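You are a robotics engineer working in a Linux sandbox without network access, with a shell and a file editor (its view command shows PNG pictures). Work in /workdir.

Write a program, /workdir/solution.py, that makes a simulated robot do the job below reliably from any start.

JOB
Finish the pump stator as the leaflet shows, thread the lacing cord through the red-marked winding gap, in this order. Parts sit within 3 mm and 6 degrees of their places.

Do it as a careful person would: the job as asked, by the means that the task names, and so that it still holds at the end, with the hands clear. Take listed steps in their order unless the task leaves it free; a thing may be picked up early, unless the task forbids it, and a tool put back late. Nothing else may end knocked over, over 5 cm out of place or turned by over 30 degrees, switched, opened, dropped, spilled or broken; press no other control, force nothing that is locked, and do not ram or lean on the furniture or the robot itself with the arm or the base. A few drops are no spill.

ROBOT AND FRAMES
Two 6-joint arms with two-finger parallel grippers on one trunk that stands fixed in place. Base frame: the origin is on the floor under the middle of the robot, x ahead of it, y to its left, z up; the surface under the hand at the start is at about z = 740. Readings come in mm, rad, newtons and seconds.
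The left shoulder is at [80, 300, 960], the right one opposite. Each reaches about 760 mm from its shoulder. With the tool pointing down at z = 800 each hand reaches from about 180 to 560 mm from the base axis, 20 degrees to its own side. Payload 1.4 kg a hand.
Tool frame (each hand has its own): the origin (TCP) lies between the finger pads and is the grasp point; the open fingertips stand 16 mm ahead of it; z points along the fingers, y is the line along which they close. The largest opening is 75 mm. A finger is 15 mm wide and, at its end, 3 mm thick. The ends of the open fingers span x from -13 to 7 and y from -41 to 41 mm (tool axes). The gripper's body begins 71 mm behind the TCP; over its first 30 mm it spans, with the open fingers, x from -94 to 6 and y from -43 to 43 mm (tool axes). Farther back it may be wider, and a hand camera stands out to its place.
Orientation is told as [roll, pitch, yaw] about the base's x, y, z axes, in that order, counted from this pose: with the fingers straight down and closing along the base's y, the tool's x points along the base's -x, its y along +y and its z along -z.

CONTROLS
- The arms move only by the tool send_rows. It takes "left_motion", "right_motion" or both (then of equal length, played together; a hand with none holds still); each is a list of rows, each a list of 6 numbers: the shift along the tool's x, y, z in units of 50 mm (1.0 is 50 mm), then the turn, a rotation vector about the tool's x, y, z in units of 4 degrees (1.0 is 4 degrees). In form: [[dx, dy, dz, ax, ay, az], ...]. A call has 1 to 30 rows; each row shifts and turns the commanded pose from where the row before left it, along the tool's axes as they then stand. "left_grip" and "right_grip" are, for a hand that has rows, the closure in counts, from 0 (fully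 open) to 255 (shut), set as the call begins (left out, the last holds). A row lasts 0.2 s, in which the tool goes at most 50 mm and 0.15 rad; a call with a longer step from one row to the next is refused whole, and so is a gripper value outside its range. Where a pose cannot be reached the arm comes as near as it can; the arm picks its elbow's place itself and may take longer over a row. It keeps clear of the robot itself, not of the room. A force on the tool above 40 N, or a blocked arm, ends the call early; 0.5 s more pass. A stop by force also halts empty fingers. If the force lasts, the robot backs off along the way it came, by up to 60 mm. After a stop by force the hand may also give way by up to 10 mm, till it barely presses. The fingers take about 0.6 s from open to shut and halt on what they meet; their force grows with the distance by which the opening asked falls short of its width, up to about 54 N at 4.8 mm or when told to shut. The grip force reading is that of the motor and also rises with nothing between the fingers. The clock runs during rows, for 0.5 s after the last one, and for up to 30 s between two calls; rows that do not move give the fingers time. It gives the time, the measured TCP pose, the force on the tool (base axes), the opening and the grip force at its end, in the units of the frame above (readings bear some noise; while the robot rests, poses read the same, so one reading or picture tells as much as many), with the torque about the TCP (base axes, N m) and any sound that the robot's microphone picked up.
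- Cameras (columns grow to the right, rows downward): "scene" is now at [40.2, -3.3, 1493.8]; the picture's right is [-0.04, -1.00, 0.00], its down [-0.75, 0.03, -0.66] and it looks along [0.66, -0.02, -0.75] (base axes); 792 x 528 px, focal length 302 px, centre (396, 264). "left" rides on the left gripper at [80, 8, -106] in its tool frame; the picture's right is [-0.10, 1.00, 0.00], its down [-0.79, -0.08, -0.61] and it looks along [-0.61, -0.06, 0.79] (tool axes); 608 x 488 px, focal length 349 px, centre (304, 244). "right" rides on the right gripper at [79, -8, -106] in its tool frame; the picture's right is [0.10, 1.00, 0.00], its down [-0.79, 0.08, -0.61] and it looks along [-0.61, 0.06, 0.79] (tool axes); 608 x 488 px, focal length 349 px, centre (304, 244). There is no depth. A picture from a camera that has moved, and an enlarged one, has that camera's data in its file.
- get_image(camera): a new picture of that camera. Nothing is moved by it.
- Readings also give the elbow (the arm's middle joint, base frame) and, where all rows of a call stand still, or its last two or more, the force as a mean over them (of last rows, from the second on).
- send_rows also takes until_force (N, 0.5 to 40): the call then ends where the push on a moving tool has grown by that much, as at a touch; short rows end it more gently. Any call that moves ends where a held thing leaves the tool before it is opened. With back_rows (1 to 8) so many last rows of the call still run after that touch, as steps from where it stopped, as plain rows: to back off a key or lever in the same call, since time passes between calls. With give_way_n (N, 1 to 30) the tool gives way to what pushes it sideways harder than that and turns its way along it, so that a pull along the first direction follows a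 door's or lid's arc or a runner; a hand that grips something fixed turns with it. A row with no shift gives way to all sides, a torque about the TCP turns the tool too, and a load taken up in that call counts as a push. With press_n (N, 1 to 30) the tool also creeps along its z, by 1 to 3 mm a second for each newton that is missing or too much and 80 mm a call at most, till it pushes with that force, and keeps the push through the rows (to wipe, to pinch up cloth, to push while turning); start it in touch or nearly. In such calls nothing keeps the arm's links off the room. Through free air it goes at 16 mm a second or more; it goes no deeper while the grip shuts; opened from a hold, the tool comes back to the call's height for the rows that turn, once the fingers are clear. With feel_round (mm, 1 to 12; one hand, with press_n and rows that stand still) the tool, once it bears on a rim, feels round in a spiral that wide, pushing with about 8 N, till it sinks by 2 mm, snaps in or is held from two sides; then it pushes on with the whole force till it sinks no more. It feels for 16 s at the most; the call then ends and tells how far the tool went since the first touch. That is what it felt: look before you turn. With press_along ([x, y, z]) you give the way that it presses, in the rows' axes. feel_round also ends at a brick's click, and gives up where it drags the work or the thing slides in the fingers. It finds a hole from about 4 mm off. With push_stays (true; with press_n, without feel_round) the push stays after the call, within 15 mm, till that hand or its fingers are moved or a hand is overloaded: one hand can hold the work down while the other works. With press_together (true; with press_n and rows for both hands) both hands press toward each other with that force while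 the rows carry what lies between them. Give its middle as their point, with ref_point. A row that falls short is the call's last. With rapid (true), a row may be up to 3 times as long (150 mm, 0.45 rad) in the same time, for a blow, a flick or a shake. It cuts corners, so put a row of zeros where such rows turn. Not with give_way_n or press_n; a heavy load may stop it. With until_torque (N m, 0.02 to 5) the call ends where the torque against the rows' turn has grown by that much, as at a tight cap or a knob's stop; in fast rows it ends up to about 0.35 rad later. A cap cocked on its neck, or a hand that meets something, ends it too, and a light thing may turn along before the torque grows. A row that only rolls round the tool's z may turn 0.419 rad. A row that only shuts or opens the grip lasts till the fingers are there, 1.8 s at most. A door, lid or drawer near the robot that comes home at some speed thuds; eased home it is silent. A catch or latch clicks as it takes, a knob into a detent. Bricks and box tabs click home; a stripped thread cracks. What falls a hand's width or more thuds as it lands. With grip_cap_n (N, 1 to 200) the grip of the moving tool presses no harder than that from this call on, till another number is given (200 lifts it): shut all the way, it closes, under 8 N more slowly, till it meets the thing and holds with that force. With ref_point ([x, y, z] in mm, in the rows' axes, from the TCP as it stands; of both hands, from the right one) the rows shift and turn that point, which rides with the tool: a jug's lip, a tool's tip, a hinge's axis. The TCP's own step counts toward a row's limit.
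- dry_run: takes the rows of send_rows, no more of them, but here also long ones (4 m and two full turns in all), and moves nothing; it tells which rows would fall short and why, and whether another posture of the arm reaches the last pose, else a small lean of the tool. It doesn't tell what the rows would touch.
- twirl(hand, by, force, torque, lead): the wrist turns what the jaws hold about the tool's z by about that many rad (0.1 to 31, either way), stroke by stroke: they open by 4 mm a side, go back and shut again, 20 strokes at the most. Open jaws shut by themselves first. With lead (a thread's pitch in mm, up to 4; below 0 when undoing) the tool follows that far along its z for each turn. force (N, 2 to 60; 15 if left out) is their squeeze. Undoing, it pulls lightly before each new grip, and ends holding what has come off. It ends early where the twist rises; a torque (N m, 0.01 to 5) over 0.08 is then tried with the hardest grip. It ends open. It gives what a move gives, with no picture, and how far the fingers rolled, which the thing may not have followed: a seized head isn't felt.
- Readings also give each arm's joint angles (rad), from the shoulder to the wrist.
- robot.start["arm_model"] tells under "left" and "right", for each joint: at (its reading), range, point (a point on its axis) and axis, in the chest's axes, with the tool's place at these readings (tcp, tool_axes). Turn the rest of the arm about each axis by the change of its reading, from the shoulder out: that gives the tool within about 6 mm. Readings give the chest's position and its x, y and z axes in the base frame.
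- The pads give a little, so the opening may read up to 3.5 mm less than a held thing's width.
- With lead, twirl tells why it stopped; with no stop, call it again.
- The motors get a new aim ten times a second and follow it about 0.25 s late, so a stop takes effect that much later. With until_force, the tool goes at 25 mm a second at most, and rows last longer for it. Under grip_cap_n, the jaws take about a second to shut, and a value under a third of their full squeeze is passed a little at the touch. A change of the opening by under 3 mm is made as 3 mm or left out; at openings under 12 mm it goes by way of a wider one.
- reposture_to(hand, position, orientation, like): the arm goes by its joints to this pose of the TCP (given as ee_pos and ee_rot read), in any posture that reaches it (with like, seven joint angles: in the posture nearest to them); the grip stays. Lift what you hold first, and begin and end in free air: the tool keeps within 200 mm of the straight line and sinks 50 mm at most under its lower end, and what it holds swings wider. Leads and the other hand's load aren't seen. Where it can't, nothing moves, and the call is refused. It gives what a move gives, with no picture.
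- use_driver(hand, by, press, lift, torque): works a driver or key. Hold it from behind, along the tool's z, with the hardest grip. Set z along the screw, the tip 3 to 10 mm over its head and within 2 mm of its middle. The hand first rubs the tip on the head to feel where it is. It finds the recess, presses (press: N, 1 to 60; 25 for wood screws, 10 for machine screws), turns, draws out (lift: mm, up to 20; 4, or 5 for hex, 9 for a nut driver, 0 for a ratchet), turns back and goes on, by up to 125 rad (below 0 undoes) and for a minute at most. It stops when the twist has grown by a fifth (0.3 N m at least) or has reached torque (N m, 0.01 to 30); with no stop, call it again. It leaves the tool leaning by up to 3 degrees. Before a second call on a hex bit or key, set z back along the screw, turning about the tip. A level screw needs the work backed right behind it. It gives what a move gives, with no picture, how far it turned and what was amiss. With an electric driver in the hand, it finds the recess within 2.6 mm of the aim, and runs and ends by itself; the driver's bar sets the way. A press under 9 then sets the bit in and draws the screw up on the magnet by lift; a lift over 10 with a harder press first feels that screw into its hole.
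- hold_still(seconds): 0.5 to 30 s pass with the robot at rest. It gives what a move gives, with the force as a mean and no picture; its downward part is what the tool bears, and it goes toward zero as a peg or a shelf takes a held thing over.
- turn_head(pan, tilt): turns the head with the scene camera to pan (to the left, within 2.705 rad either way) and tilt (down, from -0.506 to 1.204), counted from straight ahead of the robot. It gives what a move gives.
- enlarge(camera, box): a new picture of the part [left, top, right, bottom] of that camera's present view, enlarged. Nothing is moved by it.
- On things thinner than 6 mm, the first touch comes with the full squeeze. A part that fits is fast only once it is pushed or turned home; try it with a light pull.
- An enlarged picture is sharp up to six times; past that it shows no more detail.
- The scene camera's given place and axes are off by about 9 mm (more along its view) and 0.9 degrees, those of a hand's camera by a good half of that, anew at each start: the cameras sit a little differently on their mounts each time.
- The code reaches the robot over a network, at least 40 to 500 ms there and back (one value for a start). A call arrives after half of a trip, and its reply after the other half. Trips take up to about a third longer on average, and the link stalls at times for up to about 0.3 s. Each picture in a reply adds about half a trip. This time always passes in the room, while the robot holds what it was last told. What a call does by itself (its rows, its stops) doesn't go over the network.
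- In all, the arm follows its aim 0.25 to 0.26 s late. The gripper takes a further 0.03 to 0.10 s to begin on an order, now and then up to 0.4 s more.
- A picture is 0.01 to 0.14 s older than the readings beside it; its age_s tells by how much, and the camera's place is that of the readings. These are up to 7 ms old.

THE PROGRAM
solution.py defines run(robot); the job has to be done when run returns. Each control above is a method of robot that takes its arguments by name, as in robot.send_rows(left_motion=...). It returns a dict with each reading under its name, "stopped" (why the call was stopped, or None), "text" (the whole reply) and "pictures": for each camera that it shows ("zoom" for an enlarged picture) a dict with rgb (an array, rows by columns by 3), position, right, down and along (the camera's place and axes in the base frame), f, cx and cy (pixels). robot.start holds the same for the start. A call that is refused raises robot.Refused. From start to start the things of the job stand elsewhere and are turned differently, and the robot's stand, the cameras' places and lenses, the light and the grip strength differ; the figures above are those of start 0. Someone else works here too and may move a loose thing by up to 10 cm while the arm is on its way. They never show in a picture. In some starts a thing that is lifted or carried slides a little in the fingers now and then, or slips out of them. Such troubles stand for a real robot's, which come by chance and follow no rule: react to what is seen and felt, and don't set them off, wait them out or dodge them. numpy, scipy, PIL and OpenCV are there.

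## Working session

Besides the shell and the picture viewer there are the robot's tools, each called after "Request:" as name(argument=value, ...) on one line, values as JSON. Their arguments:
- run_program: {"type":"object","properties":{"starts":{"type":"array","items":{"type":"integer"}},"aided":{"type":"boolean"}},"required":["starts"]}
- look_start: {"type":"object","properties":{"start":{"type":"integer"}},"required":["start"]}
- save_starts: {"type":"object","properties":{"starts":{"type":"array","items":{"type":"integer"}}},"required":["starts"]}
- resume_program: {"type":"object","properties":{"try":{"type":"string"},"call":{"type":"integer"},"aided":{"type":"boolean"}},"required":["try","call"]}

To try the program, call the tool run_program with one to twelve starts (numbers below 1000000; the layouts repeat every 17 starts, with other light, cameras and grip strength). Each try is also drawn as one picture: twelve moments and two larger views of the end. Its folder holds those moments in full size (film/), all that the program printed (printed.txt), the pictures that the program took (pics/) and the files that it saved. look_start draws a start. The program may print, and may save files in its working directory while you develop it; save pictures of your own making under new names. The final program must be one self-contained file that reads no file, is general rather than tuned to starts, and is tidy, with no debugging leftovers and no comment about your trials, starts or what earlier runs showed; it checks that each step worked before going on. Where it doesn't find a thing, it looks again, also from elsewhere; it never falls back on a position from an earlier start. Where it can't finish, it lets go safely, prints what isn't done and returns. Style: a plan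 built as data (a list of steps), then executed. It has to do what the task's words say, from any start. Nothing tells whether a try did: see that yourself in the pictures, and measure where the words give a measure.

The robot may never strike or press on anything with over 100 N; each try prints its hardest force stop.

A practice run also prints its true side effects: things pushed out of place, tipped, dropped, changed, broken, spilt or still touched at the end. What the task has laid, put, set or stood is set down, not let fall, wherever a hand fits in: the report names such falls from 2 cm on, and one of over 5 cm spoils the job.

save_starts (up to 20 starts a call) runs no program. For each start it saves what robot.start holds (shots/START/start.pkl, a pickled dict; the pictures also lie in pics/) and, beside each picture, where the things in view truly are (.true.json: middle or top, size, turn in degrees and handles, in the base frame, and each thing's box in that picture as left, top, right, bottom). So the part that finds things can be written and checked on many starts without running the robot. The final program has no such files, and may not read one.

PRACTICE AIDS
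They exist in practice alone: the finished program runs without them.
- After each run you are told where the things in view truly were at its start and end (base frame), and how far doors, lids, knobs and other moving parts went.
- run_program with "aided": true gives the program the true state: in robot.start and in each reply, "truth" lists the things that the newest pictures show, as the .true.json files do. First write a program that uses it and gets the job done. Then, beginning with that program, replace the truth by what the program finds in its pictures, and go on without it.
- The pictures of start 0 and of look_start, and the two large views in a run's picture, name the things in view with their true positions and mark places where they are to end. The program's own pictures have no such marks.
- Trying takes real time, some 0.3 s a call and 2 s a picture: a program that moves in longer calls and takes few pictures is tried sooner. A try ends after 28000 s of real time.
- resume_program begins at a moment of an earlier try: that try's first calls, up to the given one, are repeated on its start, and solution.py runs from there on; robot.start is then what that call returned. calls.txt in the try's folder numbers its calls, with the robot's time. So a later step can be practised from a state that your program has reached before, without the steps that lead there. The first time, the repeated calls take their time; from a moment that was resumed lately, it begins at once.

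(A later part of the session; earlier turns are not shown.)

```bash
cd /workdir; sed -n 1050,1560p solution.py
```

```text
class Calibration:
    """A Kalman filter over the robot's place at the stator, its joint offsets and its camera mounts."""

    def __init__(self, arms):
        self.slices = {arm: slice(6 + 12 * k, 18 + 12 * k) for k, arm in enumerate(arms)}
        each = np.r_[np.radians([1.0, 1.0, 1.0, 2.5, 2.5, 2.5]), spread(6, 0.5)]
        self.P = np.diag(np.r_[12, 12, 3, np.radians([0.01, 0.01, 1.0]), each, each] ** 2)

    def move_base(self, T):
        for arm in self.slices:
            arm.linkage.root = T @ arm.linkage.root
            if arm.trimmed:
                arm.untrimmed = T @ arm.untrimmed

    def set_mount(self, arm, mount, covariance):
        arm.mount = mount
        block = slice(self.slices[arm].start + 6, self.slices[arm].stop)
        self.P[block, block] = covariance + np.diag(spread(0.3, 0.05) ** 2)

    def model(self, arm, point):
        H = np.zeros((6, len(self.P)))
        H[:, self.slices[arm]] = arm.sensitivity(point)
        H[:, :6] = np.eye(6)
        H[:3, 3:6] = -cross_matrix(point)
        play = H[:, self.slices[arm]][:, :6] * arm.PLAY
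        return H, play @ play.T + np.diag(spread(0.5, 0.1) ** 2)

    def doubt(self, arm, point):
        """The covariance of where this arm's camera would see a pose that is fixed to the bench."""
        H, noise = self.model(arm, point)
        return H @ self.P @ H.T + noise

    def learn(self, arm, seen, covariance):
        """Take in a sighting of the stator, given in the camera's frame."""
        total = np.zeros(len(self.P))
        for _ in range(3):
            found = arm.camera @ seen
            H, noise = self.model(arm, found[:3, 3])
            gain = self.P @ H.T @ np.linalg.inv(H @ self.P @ H.T + noise + 4 * covariance)
            change = gain @ (twist_to(found, HERE) + H @ total) - total
            total += change
            self.move_base(nudged(HERE, change[:6]))
            for each, block in self.slices.items():
                each.offsets = each.offsets + change[block][:6]
                each.mount = nudged(HERE, change[block][6:]) @ each.mount
        self.P = (np.eye(len(self.P)) - gain @ H) @ self.P
        joints = np.arange(6) + self.slices[arm].start
        self.P[joints, joints] += (0.3 * arm.PLAY) ** 2


# ---------------------------------------------------------------- the bench: what stands where, and ways round it


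class Bench:
    """Everything is told in the stator's frame. The room behind and to the left of the corner LEAFLET is kept clear."""

    LEAFLET = (125.0, -300.0)
    PARKED = np.radians([35, 5, 88, 87, 0, 0])
    DETOURS = ((50, 0), (25, 50), (110, 20), (70, 110), (190, 50), (0, 70), (150, 160))

    def __init__(self, robot):
        self.robot = robot
        self.arms = [Arm(robot, "left"), Arm(robot, "right")]
        self.arms[0].partner, self.arms[1].partner = self.arms[::-1]
        self.calibration = Calibration(self.arms)
        self.stator = Stator()
        self.parts, self.racks = [], {}
        self.chance = np.random.default_rng(0)

    def parked(self, arm):
        return self.PARKED * (arm.gripper.side, 1, 1, 1, 1, 1)

    @property
    def boxes(self):
        """The middles and half sizes of the boxes that make up the racks."""
        return [box for rack in self.racks.values() for box in rack]

    @property
    def holder(self):
        return next((arm for arm in self.arms if arm.held), None)

    def nearest(self, point):
        return min(self.arms, key=lambda arm: np.linalg.norm(arm.linkage.root[:3, 3] - point))

    def standing(self, without=()):
        away = [*without, *(arm.held for arm in self.arms)]
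        return [part for part in self.parts if part not in away and not part.lost]

    def gap(self, balls, without=()):
        """From these balls to the nearest thing on the bench, as far as that is under 30 mm."""
        points, radii = balls[:, :3], balls[:, 3]
        from_leaflet = np.maximum(self.LEAFLET[0] - points[:, 0], self.LEAFLET[1] - points[:, 1])
        gap = min(30, (np.minimum(points[:, 2] - BENCH, from_leaflet) - radii).min())
        things = [(self.stator.distance, HERE, np.zeros(3), (97, 97, 95))] if self.stator not in without else []
        things += [(part.distance, part.T, part.middle, part.half + 2) for part in self.standing(without)]
        things += [(None, HERE, *box) for box in self.boxes]
        for measure, T, middle, half in things:
            near = (np.abs(points - apply(T, middle)) - np.abs(T[:3, :3]) @ half).max(1) < gap + radii
            if near.any():
                local = apply(inv(T), points[near])
                gap = min(gap, ((measure(local) if measure else box_distance(local, middle, half)) - radii[near]).min())
        return gap

    def clearance(self, arm, joints, opening=None, without=(), carrying=True):
        """The least gap between this arm, in this posture, and its stand or the things on the bench."""
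        opening = arm.opening if opening is None else opening
        T, balls = arm.balls(joints, opening, carrying)
        gap = min(self.gap(balls, without), arm.linkage.gap(balls))
        if arm.held and carrying:
            gap = min(gap, arm.held.CORD - np.linalg.norm(apply(T @ arm.in_hand, Z * arm.held.LENGTH) - Stator.KNOT))
        spots = np.vstack([self.stator.spots] + [apply(part.T, part.spots) for part in self.standing(without)
                                                 if np.linalg.norm(part.centre - T[:3, 3]) < 200])
        return min(gap, arm.gripper.distance(apply(inv(T), spots), opening).min() - 1.5)

    def elbow_room(self, arm, joints, others=None, openings=None):
        """The least gap between the two arms."""
        other = arm.partner
        sides = list(zip((arm, other), (joints, other.joints if others is None else others),
                         openings or (arm.opening, other.opening)))
        gaps = []
        for first, second in (sides, sides[::-1]):
            balls = first[0].balls(*first[1:], carrying=openings is None)[1]
            gaps.append((second[0].distance(balls[:, :3], *second[1:]) - balls[:, 3]).min())
        return min(gaps)

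    def route(self, arm, goal):
        """A short clear way by the joints from where the arm is told to be to the goal, or None."""
        start = arm.told + arm.offsets
        gap = min(14, 0.7 * min(self.clearance(arm, start), self.clearance(arm, goal)) - 0.5)
        room = min(25, 0.7 * min(self.elbow_room(arm, start), self.elbow_room(arm, goal)) - 0.5)
        tools = [shift(Z * lift) @ arm.linkage.tool(end) @ shift(-Z * back) for end in (start, goal) for lift, back in self.DETOURS]
        tools = np.array(tools + [nudged(T, self.chance.normal(0, spread(35, 20))) for T in tools * 8])
        stops = np.vstack([start, goal, self.parked(arm), arm.joints_for(tools)[arm.spare(tools) > 2]])
        lengths = np.abs((stops[:, None] - stops) * (3, 3, 2, 1, 1, 0.5)).max(-1) + 0.3

        def free(joints):
            return self.clearance(arm, joints) > gap and self.elbow_room(arm, joints) > room

        queue, done = [(lengths[0, 1], 0, [0])], set()
        for _ in range(1500):
            while queue and queue[0][2][-1] in done:
                heapq.heappop(queue)
            if not queue:
                break
            _, length, way = heapq.heappop(queue)
            if way[1:] and not free(stops[way[-1]]):
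                done.add(way[-1])
            elif not way[1:] or all(map(free, self.chance.permutation(arm.swing(*stops[way[-2:]], 12)))):
                if way[-1] == 1:
                    return [joints for a, b in zip(stops[way], stops[way[1:]]) for joints in arm.swing(a, b) + [b]][:-1]
                done.add(way[-1])
                for k, step in enumerate(lengths[way[-1]]):
                    heapq.heappush(queue, (length + step + (k != 1) * 1.5 * lengths[k, 1], length + step, way + [k]))
        return None

    def park(self, arm):
        self.travel(arm, self.parked(arm))

    def withdraw(self, arm):
        """Take a hand away from whatever it is near, by the roomiest straight way."""
        if self.clearance(arm, arm.joints) > 15 and self.elbow_room(arm, arm.joints) > 25:
            return
        back, outward = -arm.tool[:3, 2], unit(arm.tool[:3, 3] * (1, 1, 0))

        def room(way):
            tools = np.array([shift(way * distance) @ arm.tool for distance in range(5, 56, 10)])
            gaps = [min(self.clearance(arm, joints), self.elbow_room(arm, joints), 8) for joints in arm.joints_for(tools)]
            return sum(gaps) + min(arm.spare(tools).min(), 0)

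        way = max((Z, back, unit(Z + back), outward, unit(Z - outward)), key=room)
        arm.glide(shift(way * 55) @ arm.tool, 6)

    def travel(self, arm, goal, opening=None, insist=True):
        """Take the arm to these joint angles, sending the other arm aside if it is in the way."""
        other = arm.partner
        if opening is None and not arm.adrift and np.abs(arm.told + arm.offsets - goal).max() < 0.01:
            return
        movable = insist and not other.held and np.abs(other.joints - self.parked(other)).max() > 0.1
        path = None if movable and self.elbow_room(arm, goal) < 70 else self.route(arm, goal)
        if path is None and movable:
            self.travel(other, self.parked(other), insist=False)
            path = self.route(arm, goal)
        if path is None:
            raise Unreachable(f"no clear way for the {arm.name} arm")
        arm.untrim()
        if not arm.follow(path + [goal] * 4, opening):
            raise Trouble(f"the {arm.name} arm was stopped: {arm.stopped}")
        if arm.adrift:
            # After a stop the command is only guessed at, but in free air it is where the arm comes to rest.
            arm.told, arm.adrift = arm.read.copy(), False
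            self.travel(arm, goal, insist=insist)


# ---------------------------------------------------------------- looking


class Eyes(Bench):
    AREA = np.array([(-85, -60, BENCH), (275, 500, 50)])

    def photo(self, arm, point, span):
        """A picture that covers span mm round the point, from an arm's camera or (None) the head's."""
        T, (f, size) = (arm.camera, arm.lens) if arm else (self.head, self.head_lens)
        local = apply(inv(T), point)
        half = size / 2 / np.clip(size[1] * local[2] / (span * f), 1, 6)
        middle = np.clip(size / 2 + f * local[:2] / max(local[2], 1), half, size - half)
        box = [float(value) for value in (*(middle - half), *(middle + half))]
        view = View(self.robot.enlarge(camera=arm.name if arm else "scene", box=box)["pictures"]["zoom"], T)
        view.arm = arm
        return view

    def screen(self, view, target):
        """Tell the view what may stand in front of the target."""
        view.screens = [self.solid_for(view.arm, view.T, target)]
        return view

    def solid_for(self, watcher, camera, target, other=None):
        """What may hide the target from an arm's camera, with the other arm as it stands or in the posture given."""
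        def solid(points):
            inside = np.zeros(len(points), bool)
            if target is not self.stator:
                near = (np.abs(points) < 96).all(1)
                inside[near] = self.stator.solid(points[near]) | (self.stator.lead_distance(points[near]) < 0.7)
            boxes = [(part.T, part.middle, part.half + 1.5) for part in self.parts if part is not target and not part.lost]
            for T, middle, half in boxes + [(HERE, *box) for box in self.boxes]:
                if np.linalg.norm(apply(T, middle) - points[0]) < 200:
                    inside |= (np.abs(apply(inv(T), points) - middle) < half).all(1)
            for arm in self.arms:
                if arm is watcher:
                    local = apply(arm.mount @ inv(camera), points)
                    near = (np.abs(local - (-40, 0, -35)) < (55, 65, 56)).all(1)
                    inside[near] |= arm.gripper.distance(local[near], arm.opening) < 0.8
                else:
                    inside |= arm.distance(points, arm.joints if other is None else other, arm.opening) < 2.5
            return inside
        return solid

    def sight_stator(self, view, tries=1):
        """Set a hand camera's picture right by the stator in it, and learn from that. Gives the fit's covariance."""
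        arm = view.arm
        doubt = np.diag(spread(1.5, 0.3) ** 2)
        if not arm.trimmed:
            doubt = 3 * doubt + 2 * self.calibration.doubt(arm, np.zeros(3))
        fit = locate(self.stator, [self.screen(view, self.stator)], HERE, doubt, tries)
        if fit.share < 0.42:
            other = locate(self.stator, [view], HERE, doubt + np.diag(spread(5, 0.6) ** 2), 12)
            fit = other if other.share > 0.52 and other.count > 80 else fit
        if fit.count < 20 or fit.share < np.interp(fit.count, (20, 60, 120), (0.8, 0.5, 0.4)):
            return None
        seen = inv(view.T) @ fit.T
        if not arm.trimmed and fit.count > 60:
            self.calibration.learn(arm, seen, fit.covariance)
        arm.trim(inv(arm.camera @ seen))
        view.T = arm.camera
        return fit.covariance

    def vantages(self, arm, point, elevations, distances, count=8000):
        """Camera poses and their joint angles, drawn at random, that show the point clear of the arm's own fingers."""
        def draw(*spans):
            return self.chance.uniform(*np.transpose(spans), (count, len(spans)))

        looks = Rotation.from_euler("ZYZ", draw((-180, 180), np.add(elevations, 90), (-180, 180)), degrees=True)
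        cameras = np.tile(HERE, (count, 1, 1))
        cameras[:, :3, :3] = (looks * Rotation.from_euler("XY", draw((-22, -17), (-22, 22)), degrees=True)).as_matrix()
        cameras[:, :3, 3] = point - looks.apply(Z) * draw(distances)
        cameras = cameras[arm.spare(cameras @ inv(arm.mount)) > 12]
        return cameras, arm.joints_for(cameras @ inv(arm.mount))

    def shown(self, arm, camera, points, target, other=None):
        """The share of the points that this arm's camera would see from there."""
        local = apply(inv(camera), points)
        framed = (np.abs(local[:, :2]) < local[:, 2:] * arm.lens[1] / arm.lens[0] / 2.2).all(1)
        return (framed & ~hidden(points, camera[:3, 3], self.solid_for(arm, camera, target, other))).mean()

    @staticmethod
    def nearness(arm):
        return lambda sights, postures: np.abs(postures - arm.joints).max(1)

    def vantage(self, arm, points, target, cost, elevations, distances, others=(), stay=False):
        """A cheap posture that shows the points and keeps clear of the other arm in these postures, from farther off if need be."""
        cameras, postures = self.vantages(arm, points.mean(0), elevations, distances)
        if stay and np.linalg.norm(points.mean(0) - arm.camera[:3, 3]) < distances[1] + 30:
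            cameras, postures = np.r_[[arm.camera], cameras], np.r_[[arm.told + arm.offsets], postures]
        options = []
        for k in np.argsort(cost(unit(points.mean(0) - cameras[:, :3, 3]), postures))[:1500]:
            if all(self.elbow_room(arm, postures[k], other) > 35 for other in others) and self.clearance(arm, postures[k], 25) > 18:
                options.append((self.shown(arm, cameras[k], points, target, *others[:1]) - len(options) / 200, k))
                if options[-1][0] > 0.85 or len(options) > 40:
                    break
        if not options and distances[1] < 350:
            return self.vantage(arm, points, target, cost, elevations, (distances[1], distances[1] + 150), others, stay)
        if not options:
            raise Unreachable(f"the {arm.name} camera has no place to look from")
        return postures[max(options)[1]]

    def find_mount(self, arm):
        """Find where the camera sits on its hand from the open fingers in its picture."""
        R = arm.mount[:3, :3]
        doubt = np.diag(spread(1, 0.5) ** 2)
        doubt[:3, :3] = R @ np.diag([5.0, 5.0, 9.0]) ** 2 @ R.T
        view = self.photo(arm, apply(arm.tool, (0, 0, -5)), 125)
        view.T = arm.mount
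        fit = locate(Fingers(arm.opening), [view], HERE, doubt, 24, 5)
        if fit.share > 0.75:
            self.calibration.set_mount(arm, inv(fit.T) @ arm.mount, fit.covariance)
        return fit.share > 0.75

    def find_stator(self):
        """Find the copper ring in the head's picture, then the whole stator in an enlarged one."""
        picture = self.robot.get_image(camera="scene")["pictures"]["scene"]
        view = View(picture)
        self.head, self.head_lens = view.told, (view.f, view.size)
        grid = np.stack(np.meshgrid(np.arange(300, 800, 4.0), np.arange(-450, 450, 4.0), 740 - BENCH + 25), -1)[:, :, 0]
        radius = 4 * np.hypot(*np.meshgrid(np.arange(-25, 26), np.arange(-25, 26)))
        ring, beside = np.abs(radius - 60) < 9, (radius < 35) | (np.abs(radius - 89) < 9)
        copper = sample(view.shades, view.project(grid)[0]) @ np.float32(COPPER)
        score = cv2.filter2D(copper, -1, ring / ring.sum() - beside / beside.sum())
        peaks = np.argwhere(score == cv2.dilate(score, np.ones((25, 25), np.uint8)))
        for peak in sorted(map(tuple, peaks), key=lambda peak: -score[peak])[:2]:
            view = self.photo(None, grid[peak], 240)
            for yaw in (0, 0, 7, -7, 15, -15):
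                guess = shift(grid[peak] - Z * 25) @ turn(Z, yaw)
                fit = locate(self.stator, [view], guess, np.r_[9, 9, 9, np.radians([1, 1, 2])], 20)
                if fit.share > 0.55:
                    self.head = inv(fit.T) @ view.told
                    middle = view.at_height(view.project(fit.T[:3, 3])[0], 740 - BENCH)
                    self.calibration.move_base(inv(shift(middle) @ turn(Z, np.degrees(rotvec(fit.T[:3, :3])[2]) / 2)))
                    return True
        return False

    def calibrate(self, arm, sightings=4):
        """Look at the stator from several unlike postures to learn the arm's errors."""
        options = [joints for joints in self.vantages(arm, Z * 15, (38, 65), (210, 300))[1]
                   if arm.linkage.tool(joints)[2, 3] > 135][:60]
        visited, good = [], 0
        for _ in range(sightings + 4):
            usable = [joints for joints in options if self.clearance(arm, joints) > 25]
            if visited:
                joints = max(usable, key=lambda joints: min(np.linalg.norm(joints - old) for old in visited))
            else:
                joints = min(usable, key=lambda joints: np.abs(joints[4:]).sum())
            visited.append(joints)
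            self.travel(arm, joints, 0)
            good += self.sight_stator(self.photo(arm, Z * 15, 190 if good else 260), 30 if good < 3 else 10) is not None
            if good == sightings:
                return
        raise Trouble(f"the {arm.name} camera could not find the stator")

    def search(self, kind, view, poses, floor, keep):
        """Rated fits of this kind of part, posed like one of these but anywhere on the bench; nothing shows under floor."""
        shape, slopes, guesses = kind(HERE), slopes_of(view, kind.CUE), []
        view.screens = [lambda points: points[:, 2] < floor]
        for T, column in itertools.product(poses, np.linspace(0.1, 0.9, 5)):
            centre = apply(T, shape.middle)
            middle = view.at_height(view.size * (column, 0.5), centre[2])
            here = shift(middle - centre) @ T
            edges = moved(here, shape.edges(apply(inv(here), view.T[:3, 3])))
            edges = edges[(edges[:, 2] > floor - 0.5) & (edges[:, 9:] == kind.CUE).all(1)]
            guesses += [(score, middle + way, shift(way) @ here) for score, way in scan(view, slopes, edges, middle, 4)
                        if score > 0.2 and (np.abs(middle + way - self.AREA[0]) < self.AREA[1]).all()]
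        centres = np.reshape([centre for _, centre, _ in guesses], (-1, 3))
        behind = hidden(centres, view.T[:3, 3], lambda points: (np.hypot(points[:, 0], points[:, 1]) < 80) & (points[:, 2] < 35))
        rated = []
        for score, centre, T in sorted(itertools.compress(guesses, ~behind), key=lambda guess: -guess[0]):
            if len(rated) < keep and sum(np.linalg.norm(apply(fit.T, shape.middle) - centre) < 15 for _, fit in rated) < 4:
                fit = refine(shape, [view], T, np.r_[6, 6, 1.2, np.radians([1.5, 1.5, 5])], (5, 4, 3, 2))
                rated.append((score * fit.share, fit))
        return sorted(rated, key=lambda sighting: -sighting[0])

    def overviews(self, *rounds):
        """Pictures of places on the bench; each round of places is shown by the head's camera and then by the hands'."""
        for places in rounds:
            points = [np.r_[place, BENCH + 15] for place in places]
            for arm in self.arms:
                if not arm.held:
                    self.park(arm)
            yield from (self.photo(None, point, 240) for point in points)
            for point in points:
                arm = self.nearest(point)
                with contextlib.suppress(Unreachable):
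                    self.travel(arm, self.vantage(arm, point[None], None, self.nearness(arm), (55, 85), (280, 360)))
                    yield self.photo(arm, point, 240)

    def survey(self, wanted):
        """Find the parts that stand in their racks; wanted tells how many there are of each kind."""
        sightings, self.parts = {kind: [] for kind in wanted}, []
        places = [(x, y) for x in (-60, -230, 60) for y in (235, -230, -430, 430, 0)]
        for number, view in enumerate(self.overviews(places)):
            found, strictness = [], 1 if number < len(places) else 0.7
            for kind, count in wanted.items():
                sightings[kind] += self.search(kind, view, [shift(0, 0, BENCH + kind.FOOT)], BENCH + kind.RACK, 24)
                count += len(found)
                for merit, fit in sorted(sightings[kind], key=lambda sighting: -sighting[0]):
                    place = fit.T[:2, 3]
                    free = all(np.hypot(*(place - part.T[:2, 3])) > 20 for part in found)
                    if free and len(found) < count and merit > kind.SURE * strictness:
                        found.append(kind(fit.T, racked=True))
            if len(found) == sum(wanted.values()):
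                break
        else:
            raise Trouble("not all parts are to be seen")
        self.parts = found
        self.racks = {family: [(np.r_[part.T[:2, 3], BENCH + part.RACK / 2], np.array([25, 28, part.RACK / 2]))
                               for part in found if isinstance(part, family)] for family in (Wedge, Separator, Sleeve)}
        first = max((middle * (1, 1, 0) for middle, _ in self.racks[Separator]), key=lambda place: place[1])
        self.racks[Separator] += [(first + middle + Z * BENCH, np.array(half)) for middle, half in Separator.RACK_END]

    def sightings(self, part):
        """Poses in which a part may be lying, each with the camera that saw it, searching outward from where it was."""
        place = part.centre[:2]
        grid = sorted(itertools.product((-240, -90, 60), range(-400, 401, 200)), key=lambda each: np.linalg.norm(each - place))
        poses = [shift(Z * (BENCH + 6)) @ turn(Z, yaw) @ part.lying(roll) for yaw in range(0, 180, 6) for roll in part.ROLLS]
        tried = [other.centre for other in self.standing([part])]
        for view in self.overviews([place], grid[:6], grid[6:]):
            fits = self.search(type(part), view, poses, BENCH, 16)
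            for rating, fit in fits:
                centre = apply(fit.T, part.middle)
                tethered = np.linalg.norm(centre - Stator.KNOT) < part.CORD + part.LENGTH
                if rating > 0.2 and tethered and all(np.linalg.norm(centre - other) > 22 for other in tried):
                    tried.append(centre)
                    yield fit.T, view.T


# ---------------------------------------------------------------- choosing grips


def scarce(margin, ample, weight):
    """The cost of a margin that is less than ample."""
    return weight * max(1 / margin - 1 / ample, 0)


class Hold:
    """A way to hold a part: the tool's pose in the part's frame, the width between the pads, how much wider they come, their force."""

    def __init__(self, T, width, cost=0.0, gape=13.0, force=200):
        self.T, self.width, self.cost, self.gape, self.force = T, width, cost, gape, force

    @property
    def opening(self):
        return self.width + self.gape


def pinch(height, heading, tilt, bite):
    """The tool's pose with its fingertips bite mm beyond a part's middle line at this height."""
    return shift(Z * height) @ tool_axes(heading, tilt) @ shift(Z * (bite - Gripper.TIP))


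def sheet_pinch(side, along, tilt, dip=7.0):
    """Pads on a separator's faces, coming from one side, their lowest corner dip mm under its top edge."""
    slope = np.tan(np.radians(tilt))
    behind, ahead = min(17 - along, dip * slope), min(17 + along, dip / slope, 12 * np.cos(np.radians(tilt)))
    middle = along + (behind - ahead) / 2
    chord = shift(-X * Separator.RADIUS) @ station(side * np.degrees(middle / Separator.RADIUS), Separator.RADIUS)
    corner = shift(0, side * (along - middle), Separator.LENGTH - dip)
    return chord @ corner @ tool_axes(-90 * side, tilt) @ shift(-Gripper.FRONT, 0, -Gripper.TIP)


def rim_pinch(roll, along, tilt, heading):
    """A light hold on the curved rims of a lying separator, along which its bend keeps it stiff."""
    lying = Separator.lying(roll)
    floor = apply(lying, Separator(HERE).spots)[:, 2].min()
    tool = turn(Z, heading) @ shift(along, 0, floor + 0.4) @ tool_axes(0, tilt) @ shift(-Gripper.FRONT, 0, -Gripper.TIP)
    return Hold(inv(lying) @ tool, Separator.LENGTH, 30, force=3)


def level_pinch(kind, roll, along, tilt, dip, heading=0):
    """A hold on the sides of a lying part, the pads' lowest corner ahead of its middle and under its top by these mm."""
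    height, width = np.roll(kind.HALF, roll // 90)
    tool = shift(along, 0, height - dip) @ tool_axes(heading, tilt) @ shift(-Gripper.FRONT, 0, -Gripper.TIP)
    return Hold(inv(kind.lying(roll)) @ tool, 2 * width, 10 / dip + 15 / (kind.LENGTH / 2 - abs(along)))


@functools.lru_cache(None)
def holds_for(kind):
    if kind is Wedge:
        holds = [Hold(pinch(59, 0, tilt, 5), 9, abs(tilt - 53) / 4) for tilt in (20, 35, 44, 47, 50, 53, 56, 59, 62, 65, 80)]
        holds += [Hold(pinch(31, 0, tilt, 5), 9, 2) for tilt in (70, 90, 110)]
        holds += [Hold(pinch(height, 0, 90, 1.2), 9, 8) for height in (31, 50)]
    elif kind is Separator:
        holds = [Hold(sheet_pinch(side, along, tilt), 1, abs(tilt - 45) / 8 + abs(along) / 10)
                 for side in (-1, 1) for along in (-12, -4, 4, 11) for tilt in (26, 34, 42, 50, 58, 64, 70, 74, 78)]
        holds += [rim_pinch(roll, along, tilt, heading) for heading in (-90, 90)
                  for roll, along, tilt in ((0, 0, 0), (0, -4, 22), (0, -4, 42), (180, 6, 0), (180, -15, 22), (180, -15, 42))]
    elif kind is Bodkin:
        holds = [level_pinch(kind, roll, along, tilt, dip) for roll, dips in ((0, (2.4, 3.5, 5)), (90, (3.2, 4.2)))
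                 for dip in dips for tilt in (20, 26, 32, 38, 44, 50, 56) for along in (-22, -26)]
        holds += [level_pinch(kind, roll, along, tilt, dip, heading) for roll, dip in ((0, 2.4), (90, 4))
                  for along in (0, 16) for tilt in (0, 30) for heading in (0, 180)]
        holds += [Hold(hold.T, hold.width, hold.cost + 20, 6) for hold in holds[-16:]]
    else:
        holds = [Hold(pinch(41, 0, tilt, 5), 7.6, abs(tilt - 50) / 6) for tilt in range(35, 72, 5)]
        holds += [Hold(pinch(height, 0, 90, 3.5), 7.6, 8) for height in (8, 37)]
    return [Hold(S @ hold.T, hold.width, hold.cost, hold.gape, hold.force) for S in kind.symmetries() for hold in holds]


class Seat:
    """Where a part belongs. Lifts are counted from its pose T along out, the way by which it comes in.

    It enters at STROKE, aimed within PLAY; ENTRY deeper it is within ASTRAY of the middle, unless it has gone past.
    It is let go between LEAST and DROP, and the hand goes back by RETREAT. FORCE tells that it bears on something.
    ways are the poses, with their costs, in which it may be brought; rests are those in which it may then be found.
    """

    ENTRY, ASTRAY, FORCE, RETREAT, LOOSE = 8, 3.0, 3.5, 40, spread(0.8, 2)
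    out, part, arm, released = Z, None, None, np.inf

    def over(self, way, lift):
        return shift(self.out * lift) @ way

    def find(self, views):
```

```bash
cd /workdir; sed -n 1560,2080p solution.py
```

```text
    def find(self, views):
        """The pose in which these pictures show its part at rest, no farther out than where it was let go, or None."""
        rests = [T for T in self.rests if self.offset(T)[0] < self.released + 4]
        likely = sorted(rests, key=lambda T: -refine(self.part, views, T, self.LOOSE, (8, 4)).merit)[:8]
        fit = max((refine(self.part, views, T, self.LOOSE, (8, 5, 3, 2)) for T in likely), key=lambda fit: fit.merit)
        return fit.T if fit.share > 0.45 and fit.count >= 20 else None

    def remedy(self, part):
        """The way, the points and the goal of the push that sets the part right, if it needs one."""
        if self.offset(part.T)[0] > 2.8:
            return -Z, apply(part.T, level_ring(np.multiply(part.HALF, 0.7), part.LENGTH)), self.T
        return None

    def offset(self, T):
        """The lift of this pose, and how far its middle line misses the mouth's middle."""
        lift = (T[:3, 3] - self.T[:3, 3]) @ self.out
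        miss = apply(T, Z * max(self.STROKE - lift, 0)) - self.T[:3, 3]
        return lift, miss - miss @ self.out * self.out


class Slot(Seat):
    kind, STROKE, LEAST, DROP, PLAY = Wedge, Wedge.LENGTH - Stator.WEDGE_TOP, 27, 36, 1.0
    ASTRAY = 3.5

    def __init__(self, angle):
        self.name, self.T = f"slot wedge at {angle:g} degrees", station(angle, Stator.SLOT, -self.STROKE)
        self.ways = [(self.T, 0)]

    def find(self, views):
        """Seen across the bore, a wedge is an even dark red in front of the striped copper; find where that ends."""
        lifts = np.arange(-6, 45, 0.5)
        face = apply(self.T, [[(-Wedge.HALF[0], y, Wedge.LENGTH + lift) for y in np.linspace(-2.6, 2.6, 13)] for lift in lifts])
        tops = []
        for view in views:
            if unit(self.T[:3, 3] + Z * self.STROKE - view.T[:3, 3]) @ self.T[:3, 0] > 0.6 and view.shows(face[:16, 6]).all():
                colour = np.log(sample(view.plain, view.project(face)[0]) + 6)
                even = (colour.mean(2).std(1) < 0.2) & ((colour[..., 0] - colour[..., 1]).mean(1) > 0.7)
                tops.append(lifts[np.argmin(even)])
        tops = [top for top in tops if top > -4]
        return self.over(self.T, max(min(tops) - 2, 0)) if tops else None


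class Pocket(Seat):
    kind, STROKE, LEAST, DROP, PLAY = Separator, Stator.RING[3] - Stator.GROOVE_FLOOR, 0, 9, 1.0

    def __init__(self, angle):
        self.name, self.T = f"phase separator at {angle:g} degrees", station(angle, Stator.GROOVE, Stator.GROOVE_FLOOR)
        self.ways = [(self.T @ turn(Y, lean), lean / 2) for lean in range(0, 25, 4)]
        self.rests = [self.T @ shift(X * foot * Stator.GROOVE_PLAY) @ turn(Y, lean)
                      for foot, lean in ((0, 0), (-1, 0), (1, 0), (-1, 5), (-1, 10), (1, -5), (1, -10))]
        self.bias = -0.45

    def remedy(self, part):
        outward, along = self.T[:3, 0], self.T[:3, 1]
        lean, aside = outward @ part.T[:3, 2], along @ (part.centre - self.T[:3, 3])
        if abs(lean) > 0.07:
            way = -outward * np.sign(lean)
            goal = shift(way * 0.75 + outward * self.bias) @ self.T
            self.bias -= 0.6 * np.sign(lean)
            return way, apply(part.T, [part.on_sheet(angle, part.LENGTH - 6) for angle in (-6, 0, 6)]), goal
        if abs(aside) > 2.3:
            rim = apply(part.T, [part.on_sheet(np.sign(along @ part.T[:3, 1] * aside) * part.SPAN, part.LENGTH - 8)])
            return unit(np.cross(rim[0], Z)) * np.sign(aside), rim, self.T
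        return None


class Lead(Seat):
    STROKE, LEAST, DROP, PLAY = Stator.LEAD_TOP - Stator.COLLAR_TOP, 3, 18, 0.7

    def __init__(self, kind):
        self.name, self.kind = f"{kind.NAME} on its lead", kind
        self.T = station(Stator.LEADS[kind.COLOUR], Stator.LEAD, Stator.COLLAR_TOP)
        self.ways = [(self.T @ turn(Z, angle), 0) for angle in range(0, 360, 15)]
        self.rests = [self.over(self.T, lift) for lift in range(0, 30, 3)]


class Gap(Seat):
    """The bodkin's place in the marked gap, with its eye at the stack's rim."""

    kind, STROKE, LEAST, DROP, PLAY = Bodkin, Bodkin.LENGTH, 6, 21, 1.5
    ASTRAY, FORCE, RETREAT, LOOSE = 3.5, 7, 17, np.r_[2.5, 2.5, 0.4, np.radians([0.5, 0.5, 4])]

    def __init__(self):
        self.name, self.out = "bodkin in the marked gap", station(Stator.GAP)[:3, 0]
        self.T = station(Stator.GAP, Stator.OUTSIDE - Bodkin.LENGTH, 6.5) @ turn(Y, 90)
        self.ways = [(self.T @ turn(Z, roll), 0) for roll in range(0, 360, 90)]
        self.aside, neck, waist = np.cross(Z, self.out), shift(self.out * Stator.SLOT), shift(self.out * 47.5)
        self.rests = [waist @ turn(Z, yaw) @ inv(waist) @ shift(-Z * drop) @ self.over(self.T, lift) @ turn(Z, roll)
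                      for lift in range(-7, 27, 3) for roll, drop in ((0, 5), (90, 4), (180, 5))
                      for yaw in (0, -4.5, 4.5, -10, 10, -17, 17, -24, 24) if abs(yaw) < 12 or lift < 9]
        # Its point may also ride on one of the wedges beside the gap.
        self.rests += [shift(self.aside * side * 5.5 + Z * 11.5) @ neck @ turn(Z, -side * yaw) @ turn(self.aside, pitch)
                       @ inv(neck) @ shift(-Z * 6.5) @ self.over(self.T, lift)
                       for side in (-1, 1) for yaw in (-4, 3, 10) for pitch in (18, 21.5) for lift in range(-3, 10, 3)]

    def remedy(self, part):
        aside = apply(part.T, Z * 8) @ self.aside
        if part.T[2, 3] > Stator.WEDGE_TOP + 2:
            aside = 11 * np.sign(part.centre @ self.aside)
        elif abs(aside) < 6 or self.offset(part.T)[0] > 10:
            return None
        return -np.sign(aside) * self.aside, apply(part.T, part.spine(6, 15)), shift(-aside * self.aside) @ part.T


# The (arm, hold) pairs in turn, the pose that the last one leads to, the lift at which it lets go,
# and the part to begin with at its pose.
Chain = collections.namedtuple("Chain", "links way lift part start", defaults=(None, None, None))


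class Planner(Eyes):
    """Finds a chain of holds, from hand to hand if need be, that takes a part into its seat."""

    BACK_OFF, HOVER, APPROACH = 35.0, 11.0, 40.0
    HANDOVER = 25.0

    def __init__(self, robot):
        super().__init__(robot)
        self.stances, self.meetings, self.finger_gaps = {}, {}, {}

    def room_at(self, arm, T, opening, part):
        return self.clearance(arm, arm.joints_for(T), opening, (part,), False)

    def delivery_cost(self, arm, hold, seat, way, part):
        """The cost of leading a part to this pose with this hold, and the lift at which to let it go."""
        mouth = seat.over(way, seat.STROKE)
        gap = self.room_at(arm, seat.over(way, seat.DROP) @ hold.T, hold.width + 3, part)
        for lift in (0, self.HOVER) if gap > 0.3 else ():
            gap = min(gap, self.room_at(arm, seat.over(mouth, lift) @ hold.T, hold.width, part))
        unseen = hidden(mouth[None, :3, 3] + seat.out * 2, (mouth @ hold.T @ arm.mount)[:3, 3], self.stator.solid).any()
        options = [(np.inf, None)]
        for lift in np.arange(seat.DROP, seat.LEAST - 0.1, -3.0):
            T = seat.over(way, lift) @ hold.T
            gap = min(gap, self.room_at(arm, T, hold.width + 3, part)) if gap > 0.3 else gap
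            if gap <= 0.3 or arm.spare(T) < 4:
                break
            options.append((8 * unseen + (lift - seat.LEAST) / 2 + scarce(gap, 3.8, 16), lift))
        return min(options, key=lambda option: option[0])

    def pick_poses(self, tool):
        return np.array([tool, tool @ shift(-Z * self.BACK_OFF), shift(Z * 45) @ tool])

    def pick_cost(self, arm, T, hold, part):
        gap = self.room_at(arm, T @ hold.T, hold.width, part)
        for tool in self.pick_poses(T @ hold.T)[:2] if gap > 0 else ():
            gap = min(gap, self.room_at(arm, tool, hold.opening, part))
        return scarce(gap + 0.5, 6, 6) if gap > 0 else np.inf

    def handover_cost(self, giver, given, taken):
        gap = self.finger_gap(giver, given, giver.partner, taken)
        return scarce(gap, 12, 50) if gap > 3 and self.meeting(giver, given, taken) is not None else np.inf

    def finger_gap(self, giver, given, taker, taken):
        """The least gap between two hands that hold the same part, or come to it or leave it."""
        key = giver.name, given, taken
        if key not in self.finger_gaps:
            gaps = []
            for first, one, second, other in ((giver, given, taker, taken), (taker, taken, giver, given)):
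                for back, opening in ((0, one.width), (0, one.opening), (self.BACK_OFF / 2, one.opening)):
                    if min(gaps, default=1) > 0:
                        balls = first.gripper.balls(opening)[::2]
                        points = apply(inv(other.T) @ one.T @ shift(-Z * back), balls[:, :3])
                        gaps.append((second.gripper.distance(points, other.width) - balls[:, 3]).min())
            self.finger_gaps[key] = min(gaps)
        return self.finger_gaps[key]

    def meeting(self, giver, given, taken):
        """A pose of the giver's tool, low over the bench's free middle, at which the other hand can take over."""
        key = giver.name, given, taken
        if key not in self.meetings:
            self.meetings[key] = self.find_meeting(giver, given, giver.partner, taken)
        return self.meetings[key]

    def find_meeting(self, giver, given, taker, taken):
        if giver.name not in self.stances:
            middle = (giver.linkage.root[:3, 3] + taker.linkage.root[:3, 3]) / 2
            tools = np.tile(HERE, (40000, 1, 1))
            tools[:, :3, :3] = Rotation.from_quat(self.chance.normal(size=(len(tools), 4))).as_matrix()
            tools[:, :3, 3] = self.chance.uniform((-230, middle[1] - 70, 10), (-130, middle[1] + 70, 150), (len(tools), 3))
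            self.stances[giver.name] = tools[np.minimum(giver.spare(tools), giver.spare(tools @ shift(-Z * self.BACK_OFF))) > 20]
        tools = self.stances[giver.name]
        others = tools @ inv(given.T) @ taken.T
        spares = np.min([giver.spare(tools), taker.spare(others), taker.spare(others @ shift(-Z * self.BACK_OFF))], 0)
        merits = np.minimum(spares, 45) - tools[:, 2, 3] / 8
        for k in [k for k in np.argsort(-merits)[:25] if spares[k] > 14]:
            own, other = giver.joints_for(tools[k]), taker.joints_for(others[k])
            if (min(self.clearance(arm, joints, 25, carrying=False) for arm, joints in ((giver, own), (taker, other))) > 25
                    and self.elbow_room(giver, own, other, (given.opening, taken.opening)) > 1):
                return tools[k]
        return None

    def chain(self, seat, parts, holder=None):
        """The cheapest chain into the seat, searched backward; costly checks wait till their turn comes."""
        holds = {arm: holds_for(seat.kind) + [arm.hold] * (arm is holder) for arm in self.arms}
        queue, order, settled = [], itertools.count(), set()

        def offer(cost, chain, check=None):
            if cost < np.inf:
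                heapq.heappush(queue, (cost, next(order), chain, check))

        ways = np.array([way for way, _ in seat.ways])
        for arm in self.arms:
            for hold in holds[arm]:
                spares = np.min([arm.spare(seat.over(ways, lift) @ hold.T) for lift in (seat.DROP, seat.STROKE + self.APPROACH)], 0)
                for (way, cost), spare in zip(seat.ways, spares):
                    if spare > 4 and abs((way @ hold.T)[2, 1]) < 0.5:
                        offer(hold.cost + cost + scarce(spare, 45, 60), Chain([(arm, hold)], way), "delivery")
        while queue:
            cost, _, chain, check = heapq.heappop(queue)
            arm, hold = chain.links[0]
            if check == "pick":
                offer(cost + self.pick_cost(arm, chain.start, hold, chain.part), chain)
            elif chain.part:
                return chain
            elif (arm, hold) in settled:
                continue
            elif check == "delivery":
                extra, lift = self.delivery_cost(arm, hold, seat, chain.way, holder and holder.held)
                offer(cost + extra, chain._replace(lift=lift))
            elif check == "handover":
                offer(cost + self.handover_cost(arm, hold, chain.links[1][1]), chain)
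            else:
                settled.add((arm, hold))
                if arm is holder and hold is holder.hold:
                    offer(cost, chain._replace(part=holder.held))
                for part in [] if holder else parts:
                    for T in part.twins():
                        spare = arm.spare(self.pick_poses(T @ hold.T)).min()
                        if spare > 6:
                            offer(cost + scarce(spare, 45, 60), chain._replace(part=part, start=T), "pick")
                for before in holds[arm.partner] if len(chain.links) < 4 else ():
                    if before.T[:3, 2] @ hold.T[:3, 2] < 0.2:
                        offer(cost + self.HANDOVER + before.cost,
                              chain._replace(links=[(arm.partner, before)] + chain.links), "handover")
        return None


# ---------------------------------------------------------------- taking hold of parts


class Hands(Planner):
    DRIFT = np.diag(spread(0.8, 0.4) ** 2)
    SNUG = np.r_[1.2, 0.4, 1.2, np.radians([1, 2, 1])]
    SLID = np.r_[5, 0.4, 5, np.radians([1.5, 10, 1.5])]
    # A hoisted bodkin comes down here with its tail along x, so that the slack of its cord can't fall across it.
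    LANDING = station(Stator.GAP + 8, 175, BENCH) @ turn(Z, -28)

    def settle(self, arm, goal, tolerance, tries=5):
        """Bring the tool to the goal by its readings, but no deeper than what it bears on."""
        moving = arm.glide(goal)
        for _ in range(tries):
            miss = twist_to(arm.tool, goal)[:3]
            miss[2] *= miss[2] > 0 or arm.force[2] < 3.5
            if not moving or np.linalg.norm(miss * (1, 1, 0.7)) < tolerance:
                break
            moving = arm.glide(shift(0.8 * miss) @ arm.aim)

    def lead(self, arm, carried, goal, way, step, force=3.5, steer=0.6, give=12):
        """Advance a pose that rides on the tool along this way to the goal; False if it bears on something first."""
        lag = max(arm.lag @ way, 0)
        for _ in range(30):
            here = arm.tool @ carried
            miss = twist_to(here, goal)
            ahead = miss[:3] @ way
            if ahead < 1.2:
                return True
            if -arm.force @ way > force or arm.lag @ way > lag + give:
                break
            advance = min(ahead, max(ahead / 2, 2.5), step) * way + steer * (miss[:3] - ahead * way)
            turning = steer * miss[3:] * (np.linalg.norm(miss[3:]) > np.radians(1))
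            if not arm.glide(nudged(here, np.r_[advance, turning]) @ inv(here) @ arm.aim, pause=2):
                break
        return False

    def exposed(self, part):
        """Points along a part that are not sunk in a rack, the stator or a hand."""
        points = apply(part.T, part.spine(0, part.LENGTH))
        covered = self.solid_for(None, HERE, part)(points)
        return points if covered.all() else points[~covered]

    def look_at(self, arm, part, doubt, tries, wider=None):
        """Find a part in a hand's own picture, as that arm's readings place it; a poor fit is tried again with the wider doubt."""
        stray = np.sqrt(np.diag(doubt)[:3].max())
        view = self.screen(self.photo(arm, part.centre, part.LENGTH + 25 + 5 * stray), part)
        fit = locate(part, [view], part.T, doubt, tries)
        if fit.share < 0.7 and wider is not None:
            other = locate(part, [view], part.T, wider, 8)
            fit = other if other.share > max(fit.share + 0.15, 0.75) else fit
        return fit if fit.count >= 15 else Fit(part.T)

    def lookout(self, arm, part, tool, again):
        """A posture near this hold from which the part is seen from another side."""
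        near = arm.joints_for(tool @ shift(-Z * self.BACK_OFF)) + self.chance.normal(0, 0.4 * again, 6)
        unwanted = np.array([unit(part.centre - (tool @ arm.mount)[:3, 3]), part.T[:3, 2]])
        others = [arm.partner.joints] if arm.partner.held else []
        alike = 0.8 if part.racked or others else 0.4

        def cost(sights, postures):
            return np.abs(postures - near) @ (2, 2, 1, 1, 1, 0.5) + 10 * np.maximum(np.abs(sights @ unwanted.T) - alike, 0).sum(1)

        try:
            return self.vantage(arm, self.exposed(part), part, cost, (0 if others else 15, 70), (170, 240), others)
        except Unreachable:
            return arm.joints_for(tool @ shift(-Z * self.BACK_OFF))

    def make_out(self, arm, part, hold, doubt, opening, demands=(0.72, 0.62, 0.52, 0.45)):
        """Look at a part from one place after another till the best fit meets the demand; gives it with its sight line, or None."""
        sightings = []
        for again, demand in enumerate(demands):
            self.travel(arm, self.lookout(arm, part, part.T @ hold.T, again > 0), opening)
            fit = self.look_at(arm, part, np.diag(doubt ** 2) * (3 if again else 1), 24 if again else 8)
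            sightings.append((fit, np.r_[unit(part.centre - arm.camera[:3, 3]), 0, 0, 0]))
            best = max(sightings, key=lambda sighting: sighting[0].share)
            if best[0].share > demand:
                return best
        return None

    def close_in(self, arm, part, hold, doubt):
        """Steer a hand to just short of its hold on a part, by its own pictures."""
        sighting = self.make_out(arm, part, hold, doubt, hold.opening)
        if not sighting:
            raise Trouble(f"the {part.NAME} is not to be seen in the other hand") if arm.partner.held else Lost(part)
        fit, sight = sighting
        if part.racked and not arm.partner.held:
            family = next(family for family in self.racks if isinstance(part, family))
            self.move_rack(family, apply(fit.T, part.middle) - part.centre, part)
        part.T, doubt = fit.T, fit.covariance + 3 * self.DRIFT
        self.travel(arm, arm.joints_for(part.T @ hold.T @ shift(-Z * self.BACK_OFF)))
        # One picture leaves the distance in doubt, so that is settled from here before the fingers come near.
        fit = self.look_at(arm, part, doubt, 3, doubt + np.outer(sight, sight) * 11 ** 2)
        if fit.share > 0.7:
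            part.T = nudged(part.T, sight * (twist_to(part.T, fit.T) @ sight))
        self.settle(arm, part.T @ hold.T @ shift(-Z * 14), 2.5)
        fit = self.look_at(arm, part, doubt, 3, doubt + np.outer(sight, sight) * 6 ** 2)
        if fit.share > 0.6:
            part.T = fit.T
        elif fit.share > 0.4:
            tip = apply(hold.T, Z * Gripper.TIP)
            part.T = shift(apply(fit.T, tip) - apply(part.T, tip)) @ part.T

    def grasp(self, arm, part, hold, doubt):
        """Shut the fingers on a part; the hands may still creep meanwhile, so the hold is read off afterward."""
        self.close_in(arm, part, hold, doubt)
        offered = inv(arm.partner.tool) @ part.T
        self.settle(arm, part.T @ hold.T, 1.2)
        shut = any(arm.rest(5 if hold.force > 8 else 14, opening=0, grip_cap_n=hold.force) for _ in range(2))
        astray = twist_to(HERE, inv((arm.partner.tool @ offered if arm.partner.held else part.T) @ hold.T) @ arm.tool)
        if not shut or not -3.5 < arm.opening - hold.width < 2 or arm.opening < min(hold.width - 2, 0.7):
            part.lost, part.misses = not (part.racked or arm.partner.held), part.misses + 1
            self.back_off(arm, hold.opening)
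            raise Trouble(f"the fingers missed the {part.NAME}")
        arm.keep(part, Hold(hold.T @ nudged(HERE, astray * (1, 0, 1, 0, 1, 0)), hold.width))

    def back_off(self, arm, opening):
        arm.held = None
        arm.rest(4, opening=opening)
        arm.glide(arm.aim @ shift(-Z * (self.BACK_OFF + 10)))

    def move_rack(self, family, way, without):
        """Where one part of a rack proves to stand elsewhere, so does the rest of that rack."""
        way = way * (1, 1, 0)
        self.racks[family] = [(middle + way, half) for middle, half in self.racks[family]]
        for part in self.standing([without]):
            if isinstance(part, family) and part.racked and not part.seated:
                part.T = shift(way) @ part.T

    def slack(self, arm, doubt):
        """The covariance of the held part's pose for this doubt in the tool's frame."""
        lever = leverage(arm.tool, (arm.tool @ arm.in_hand)[:3, 3])
        return lever @ np.diag(doubt ** 2) @ lever.T

    def fit_held(self, arm, view, may_have_slid=True):
        """Find the held part in its own hand's picture; a fit that is too poor counts as none."""
        part, prior = arm.held, arm.tool @ arm.expected
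        self.screen(view, part)
        fit = refine(part, [view], arm.tool @ arm.in_hand, self.slack(arm, self.SNUG), (8, 5, 3, 2), prior)
        if min(fit.share, fit.ends) < 0.7 and may_have_slid:
            other = locate(part, [view], prior, self.slack(arm, self.SLID), 8, 2)
            gain = other.share - fit.share + max(other.ends - fit.ends - 0.1, 0)
            if gain > 0.25 and other.share > 0.65 and other.count > 40:
                fit = other
                arm.keep(part, Hold(inv(fit.T) @ arm.tool, arm.hold.width))
        if fit.share < 0.3:
            return Fit(part.T)
        arm.in_hand, part.T = inv(arm.tool) @ fit.T, fit.T
        return fit

    def inspect(self, arm):
        """See how the held part sits in the fingers."""
        arm.held.T = arm.tool @ arm.in_hand
        return self.fit_held(arm, self.photo(arm, arm.held.centre, arm.held.LENGTH + 40))

    def pick(self, chain):
        """Take a part up; where it doesn't show in the fingers, its place has to be empty."""
        (arm, hold), part = chain.links[0], chain.part
        doubt = np.r_[7, 7, 3.2, np.radians([2, 2, 2])] if part.racked else spread(3.5, 2)
        part.T = part.home = chain.start
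        self.grasp(arm, part, hold, doubt)
        part.home, part.seated = part.T, False
        arm.glide(shift(Z * 40) @ arm.aim, 6)
        if self.inspect(arm).share < (0.6 if hold.width < 2 else 0.3):
            part.T = part.home
            if self.make_out(arm, part, hold, doubt, None, (0.72,)):
                arm.held = None
                raise Trouble(f"the fingers missed the {part.NAME}")
            part.T = arm.tool @ arm.in_hand

    def hand_over(self, chain):
        (giver, given), (taker, taken) = chain.links[:2]
        part = giver.held
        self.travel(giver, giver.joints_for(self.meeting(giver, given, taken)))
        self.inspect(giver)
        if giver.hold is given:
            self.grasp(taker, part, taken, spread(4, 2))
            self.back_off(giver, given.opening)
            self.inspect(taker)

    def sight_rests(self, view, trusted):
        """Make a hand camera's picture agree with the bodkin's rests, if it shows them; a trusted one tells where they are."""
        boxes = self.racks[Separator][-3:]
        origin, stray = shift(boxes[1][0]), 7 if trusted else 4
        rests = Rests([(middle - origin[:3, 3], half) for middle, half in boxes])
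        view.screens = [lambda points: np.any([(np.abs(points - middle) < half - 0.3).all(1) for middle, half in self.boxes], 0)]
        fit = locate(rests, [view], origin, np.r_[stray, stray, 3, np.radians([0.5, 0.5, 1])], 12, 5)
        if fit.share < 0.55 or fit.count < 60:
            return False
        way = twist_to(origin, fit.T)[:3] * (trusted, trusted, 0)
        self.move_rack(Separator, way, None)
        view.T = shift(way) @ origin @ inv(fit.T) @ view.T
        return True

    def hovering(self, part, T):
        """The gap between a part at this pose and what it would rest on."""
        return self.gap(np.insert(apply(T, part.spots), 3, 0, 1), [part])

    def set_down(self, arm, tools):
        """Lower the held part onto the bench under the roomiest of these tool poses, and let go."""
        part = arm.held
        tools = [shift(Z * (BENCH + 15 - min(apply(T @ arm.in_hand, part.spots)[:, 2].min(), T[2, 3] - 16))) @ T for T in tools]
        tool = max(tools, key=lambda T: min(arm.spare(T), self.clearance(arm, arm.joints_for(T))))
        self.travel(arm, arm.joints_for(tool))
        self.lead(arm, HERE, shift(-Z * 25) @ tool, -Z, 4)
        part.T, part.lost = arm.tool @ arm.in_hand, True
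        self.back_off(arm, arm.hold.opening)

    def put_away(self, arm):
        """Lay the held part on a free spot of the bench; one that bears on something is let go where it is."""
        if self.hovering(arm.held, arm.tool @ arm.in_hand) > 1:
            spots = itertools.product((-140, -180, -220), (0, 60, -60, 120, -120), (0, 40, -40))
            self.set_down(arm, [shift(x, y, 0) @ tool_axes(heading, 35) for x, y, heading in spots])
        else:
            self.back_off(arm, arm.hold.opening)

    def refit_lying(self, part, view, T, camera, doubt):
        """Fit a lying part, which another camera saw at T, trying all resting poses that look the same from there."""
        centre, axis = apply(T, part.middle), T[:3, 2]
        sight = unit(centre - camera[:3, 3])
        hinge = unit(np.cross(sight, axis))
        poses = [shift(centre + sight * depth) @ headed(turn(hinge, angle)[:3, :3] @ axis) @ inv(headed(axis)) @ shift(-centre) @ T
                 for depth in np.arange(-15, 16, 3.0) for angle in range(-32, 33, 4)]
        covariance = np.diag(doubt ** 2)
        covariance[:3, :3] += np.outer(sight, sight) * 6 ** 2
        covariance[3:, 3:] += np.outer(hinge, hinge) * np.radians(10) ** 2
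        lever = leverage(shift(centre), T[:3, 3])
        resting = [each for each in poses if abs(self.hovering(part, each)) < 1.9]
        return best_fit(part, [view], resting, 2.5 * doubt[0], T, lever @ covariance @ lever.T)

    def weigh(self, part, view, guesses, camera, doubt, demand):
        """The best of these rated poses, which that camera gave, after a fit to another picture that meets the demand."""
        fits = [(merit, self.refit_lying(part, view, T, camera, doubt)) for merit, T in guesses]
        rated = [(merit + fit.merit + part.favour(view, fit.T), fit.T) for merit, fit in fits if fit.share > 0.35 and fit.count > 20]
        rated = sorted(rated, key=lambda guess: -guess[0])[:4]
        if not rated or max(fit.share for _, fit in fits) < demand:
            raise Lost(part)
        return rated

    def study(self, part, camera, strayed):
        """Find out from two sides how a lying part lies; that camera has told roughly where. One that has strayed must show clearly."""
        arm = self.nearest(part.centre)
        guesses = [(0, part.T @ S) for S in part.LOOKALIKES]
        for elevations, first in (((65, 85), True), ((25, 40), False)):
            def cost(sights, postures):
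                return np.abs(postures - arm.joints).max(1) + 5 * np.abs(sights @ part.T[:3, 2])

            self.travel(arm, self.vantage(arm, self.exposed(part), part, cost, elevations, (170, 240)))
            view = self.photo(arm, part.centre, part.LENGTH + 70)
            agrees = self.sight_rests(view, first)
            doubt = spread(6, 3) if first else spread(1.2 if agrees else 3.5, 1.2)
            guesses = self.weigh(part, self.screen(view, part), guesses, camera, doubt, 0.58 * (strayed and first))
            part.T, camera = guesses[0][1], view.T
        for _ in range(3):
            part.T = shift(-Z * np.clip(self.hovering(part, part.T), -1.2, 1.2)) @ part.T
        return part.T

    def find(self, part):
        """Search the bench for a lying part; one that lies nowhere may still stand in its rack."""
        part.lost = True
        for T, camera in itertools.islice(self.sightings(part), 8):
            with contextlib.suppress(Lost, Unreachable):
                part.T = self.study(type(part)(T), camera, np.hypot(*(apply(T, part.middle) - part.centre)[:2]) > 60)
                part.lost = part.racked = part.seated = False
                return
        if not part.racked:
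            raise Lost(part)
        part.T, part.lost = part.home, False

    def way_out(self, part):
        """The level way into the open for a lying part, or None if nothing stands close beside it."""
        def gap(way, distance, rise):
            return self.hovering(part, shift(way * distance + Z * rise) @ part.T)

        ways = unit(np.cross(Z, part.T[:3, 2])) * [[1], [-1]]
        if min(gap(way, distance, 2) for way in ways for distance in range(2, 23, 2)) > 0:
            return None
        return max(ways, key=lambda way: sum(gap(way, distance, 2 + distance / 4) for distance in range(2, 29, 2)))

    def carry_out(self, chain, way):
        """Lift a part that is hemmed in and put it down in the open."""
        arm, hold = chain.links[0]
        self.pick(chain)
        self.set_down(arm, [shift(way * distance) @ chain.start @ hold.T for distance in (25, 30, 35)])
```

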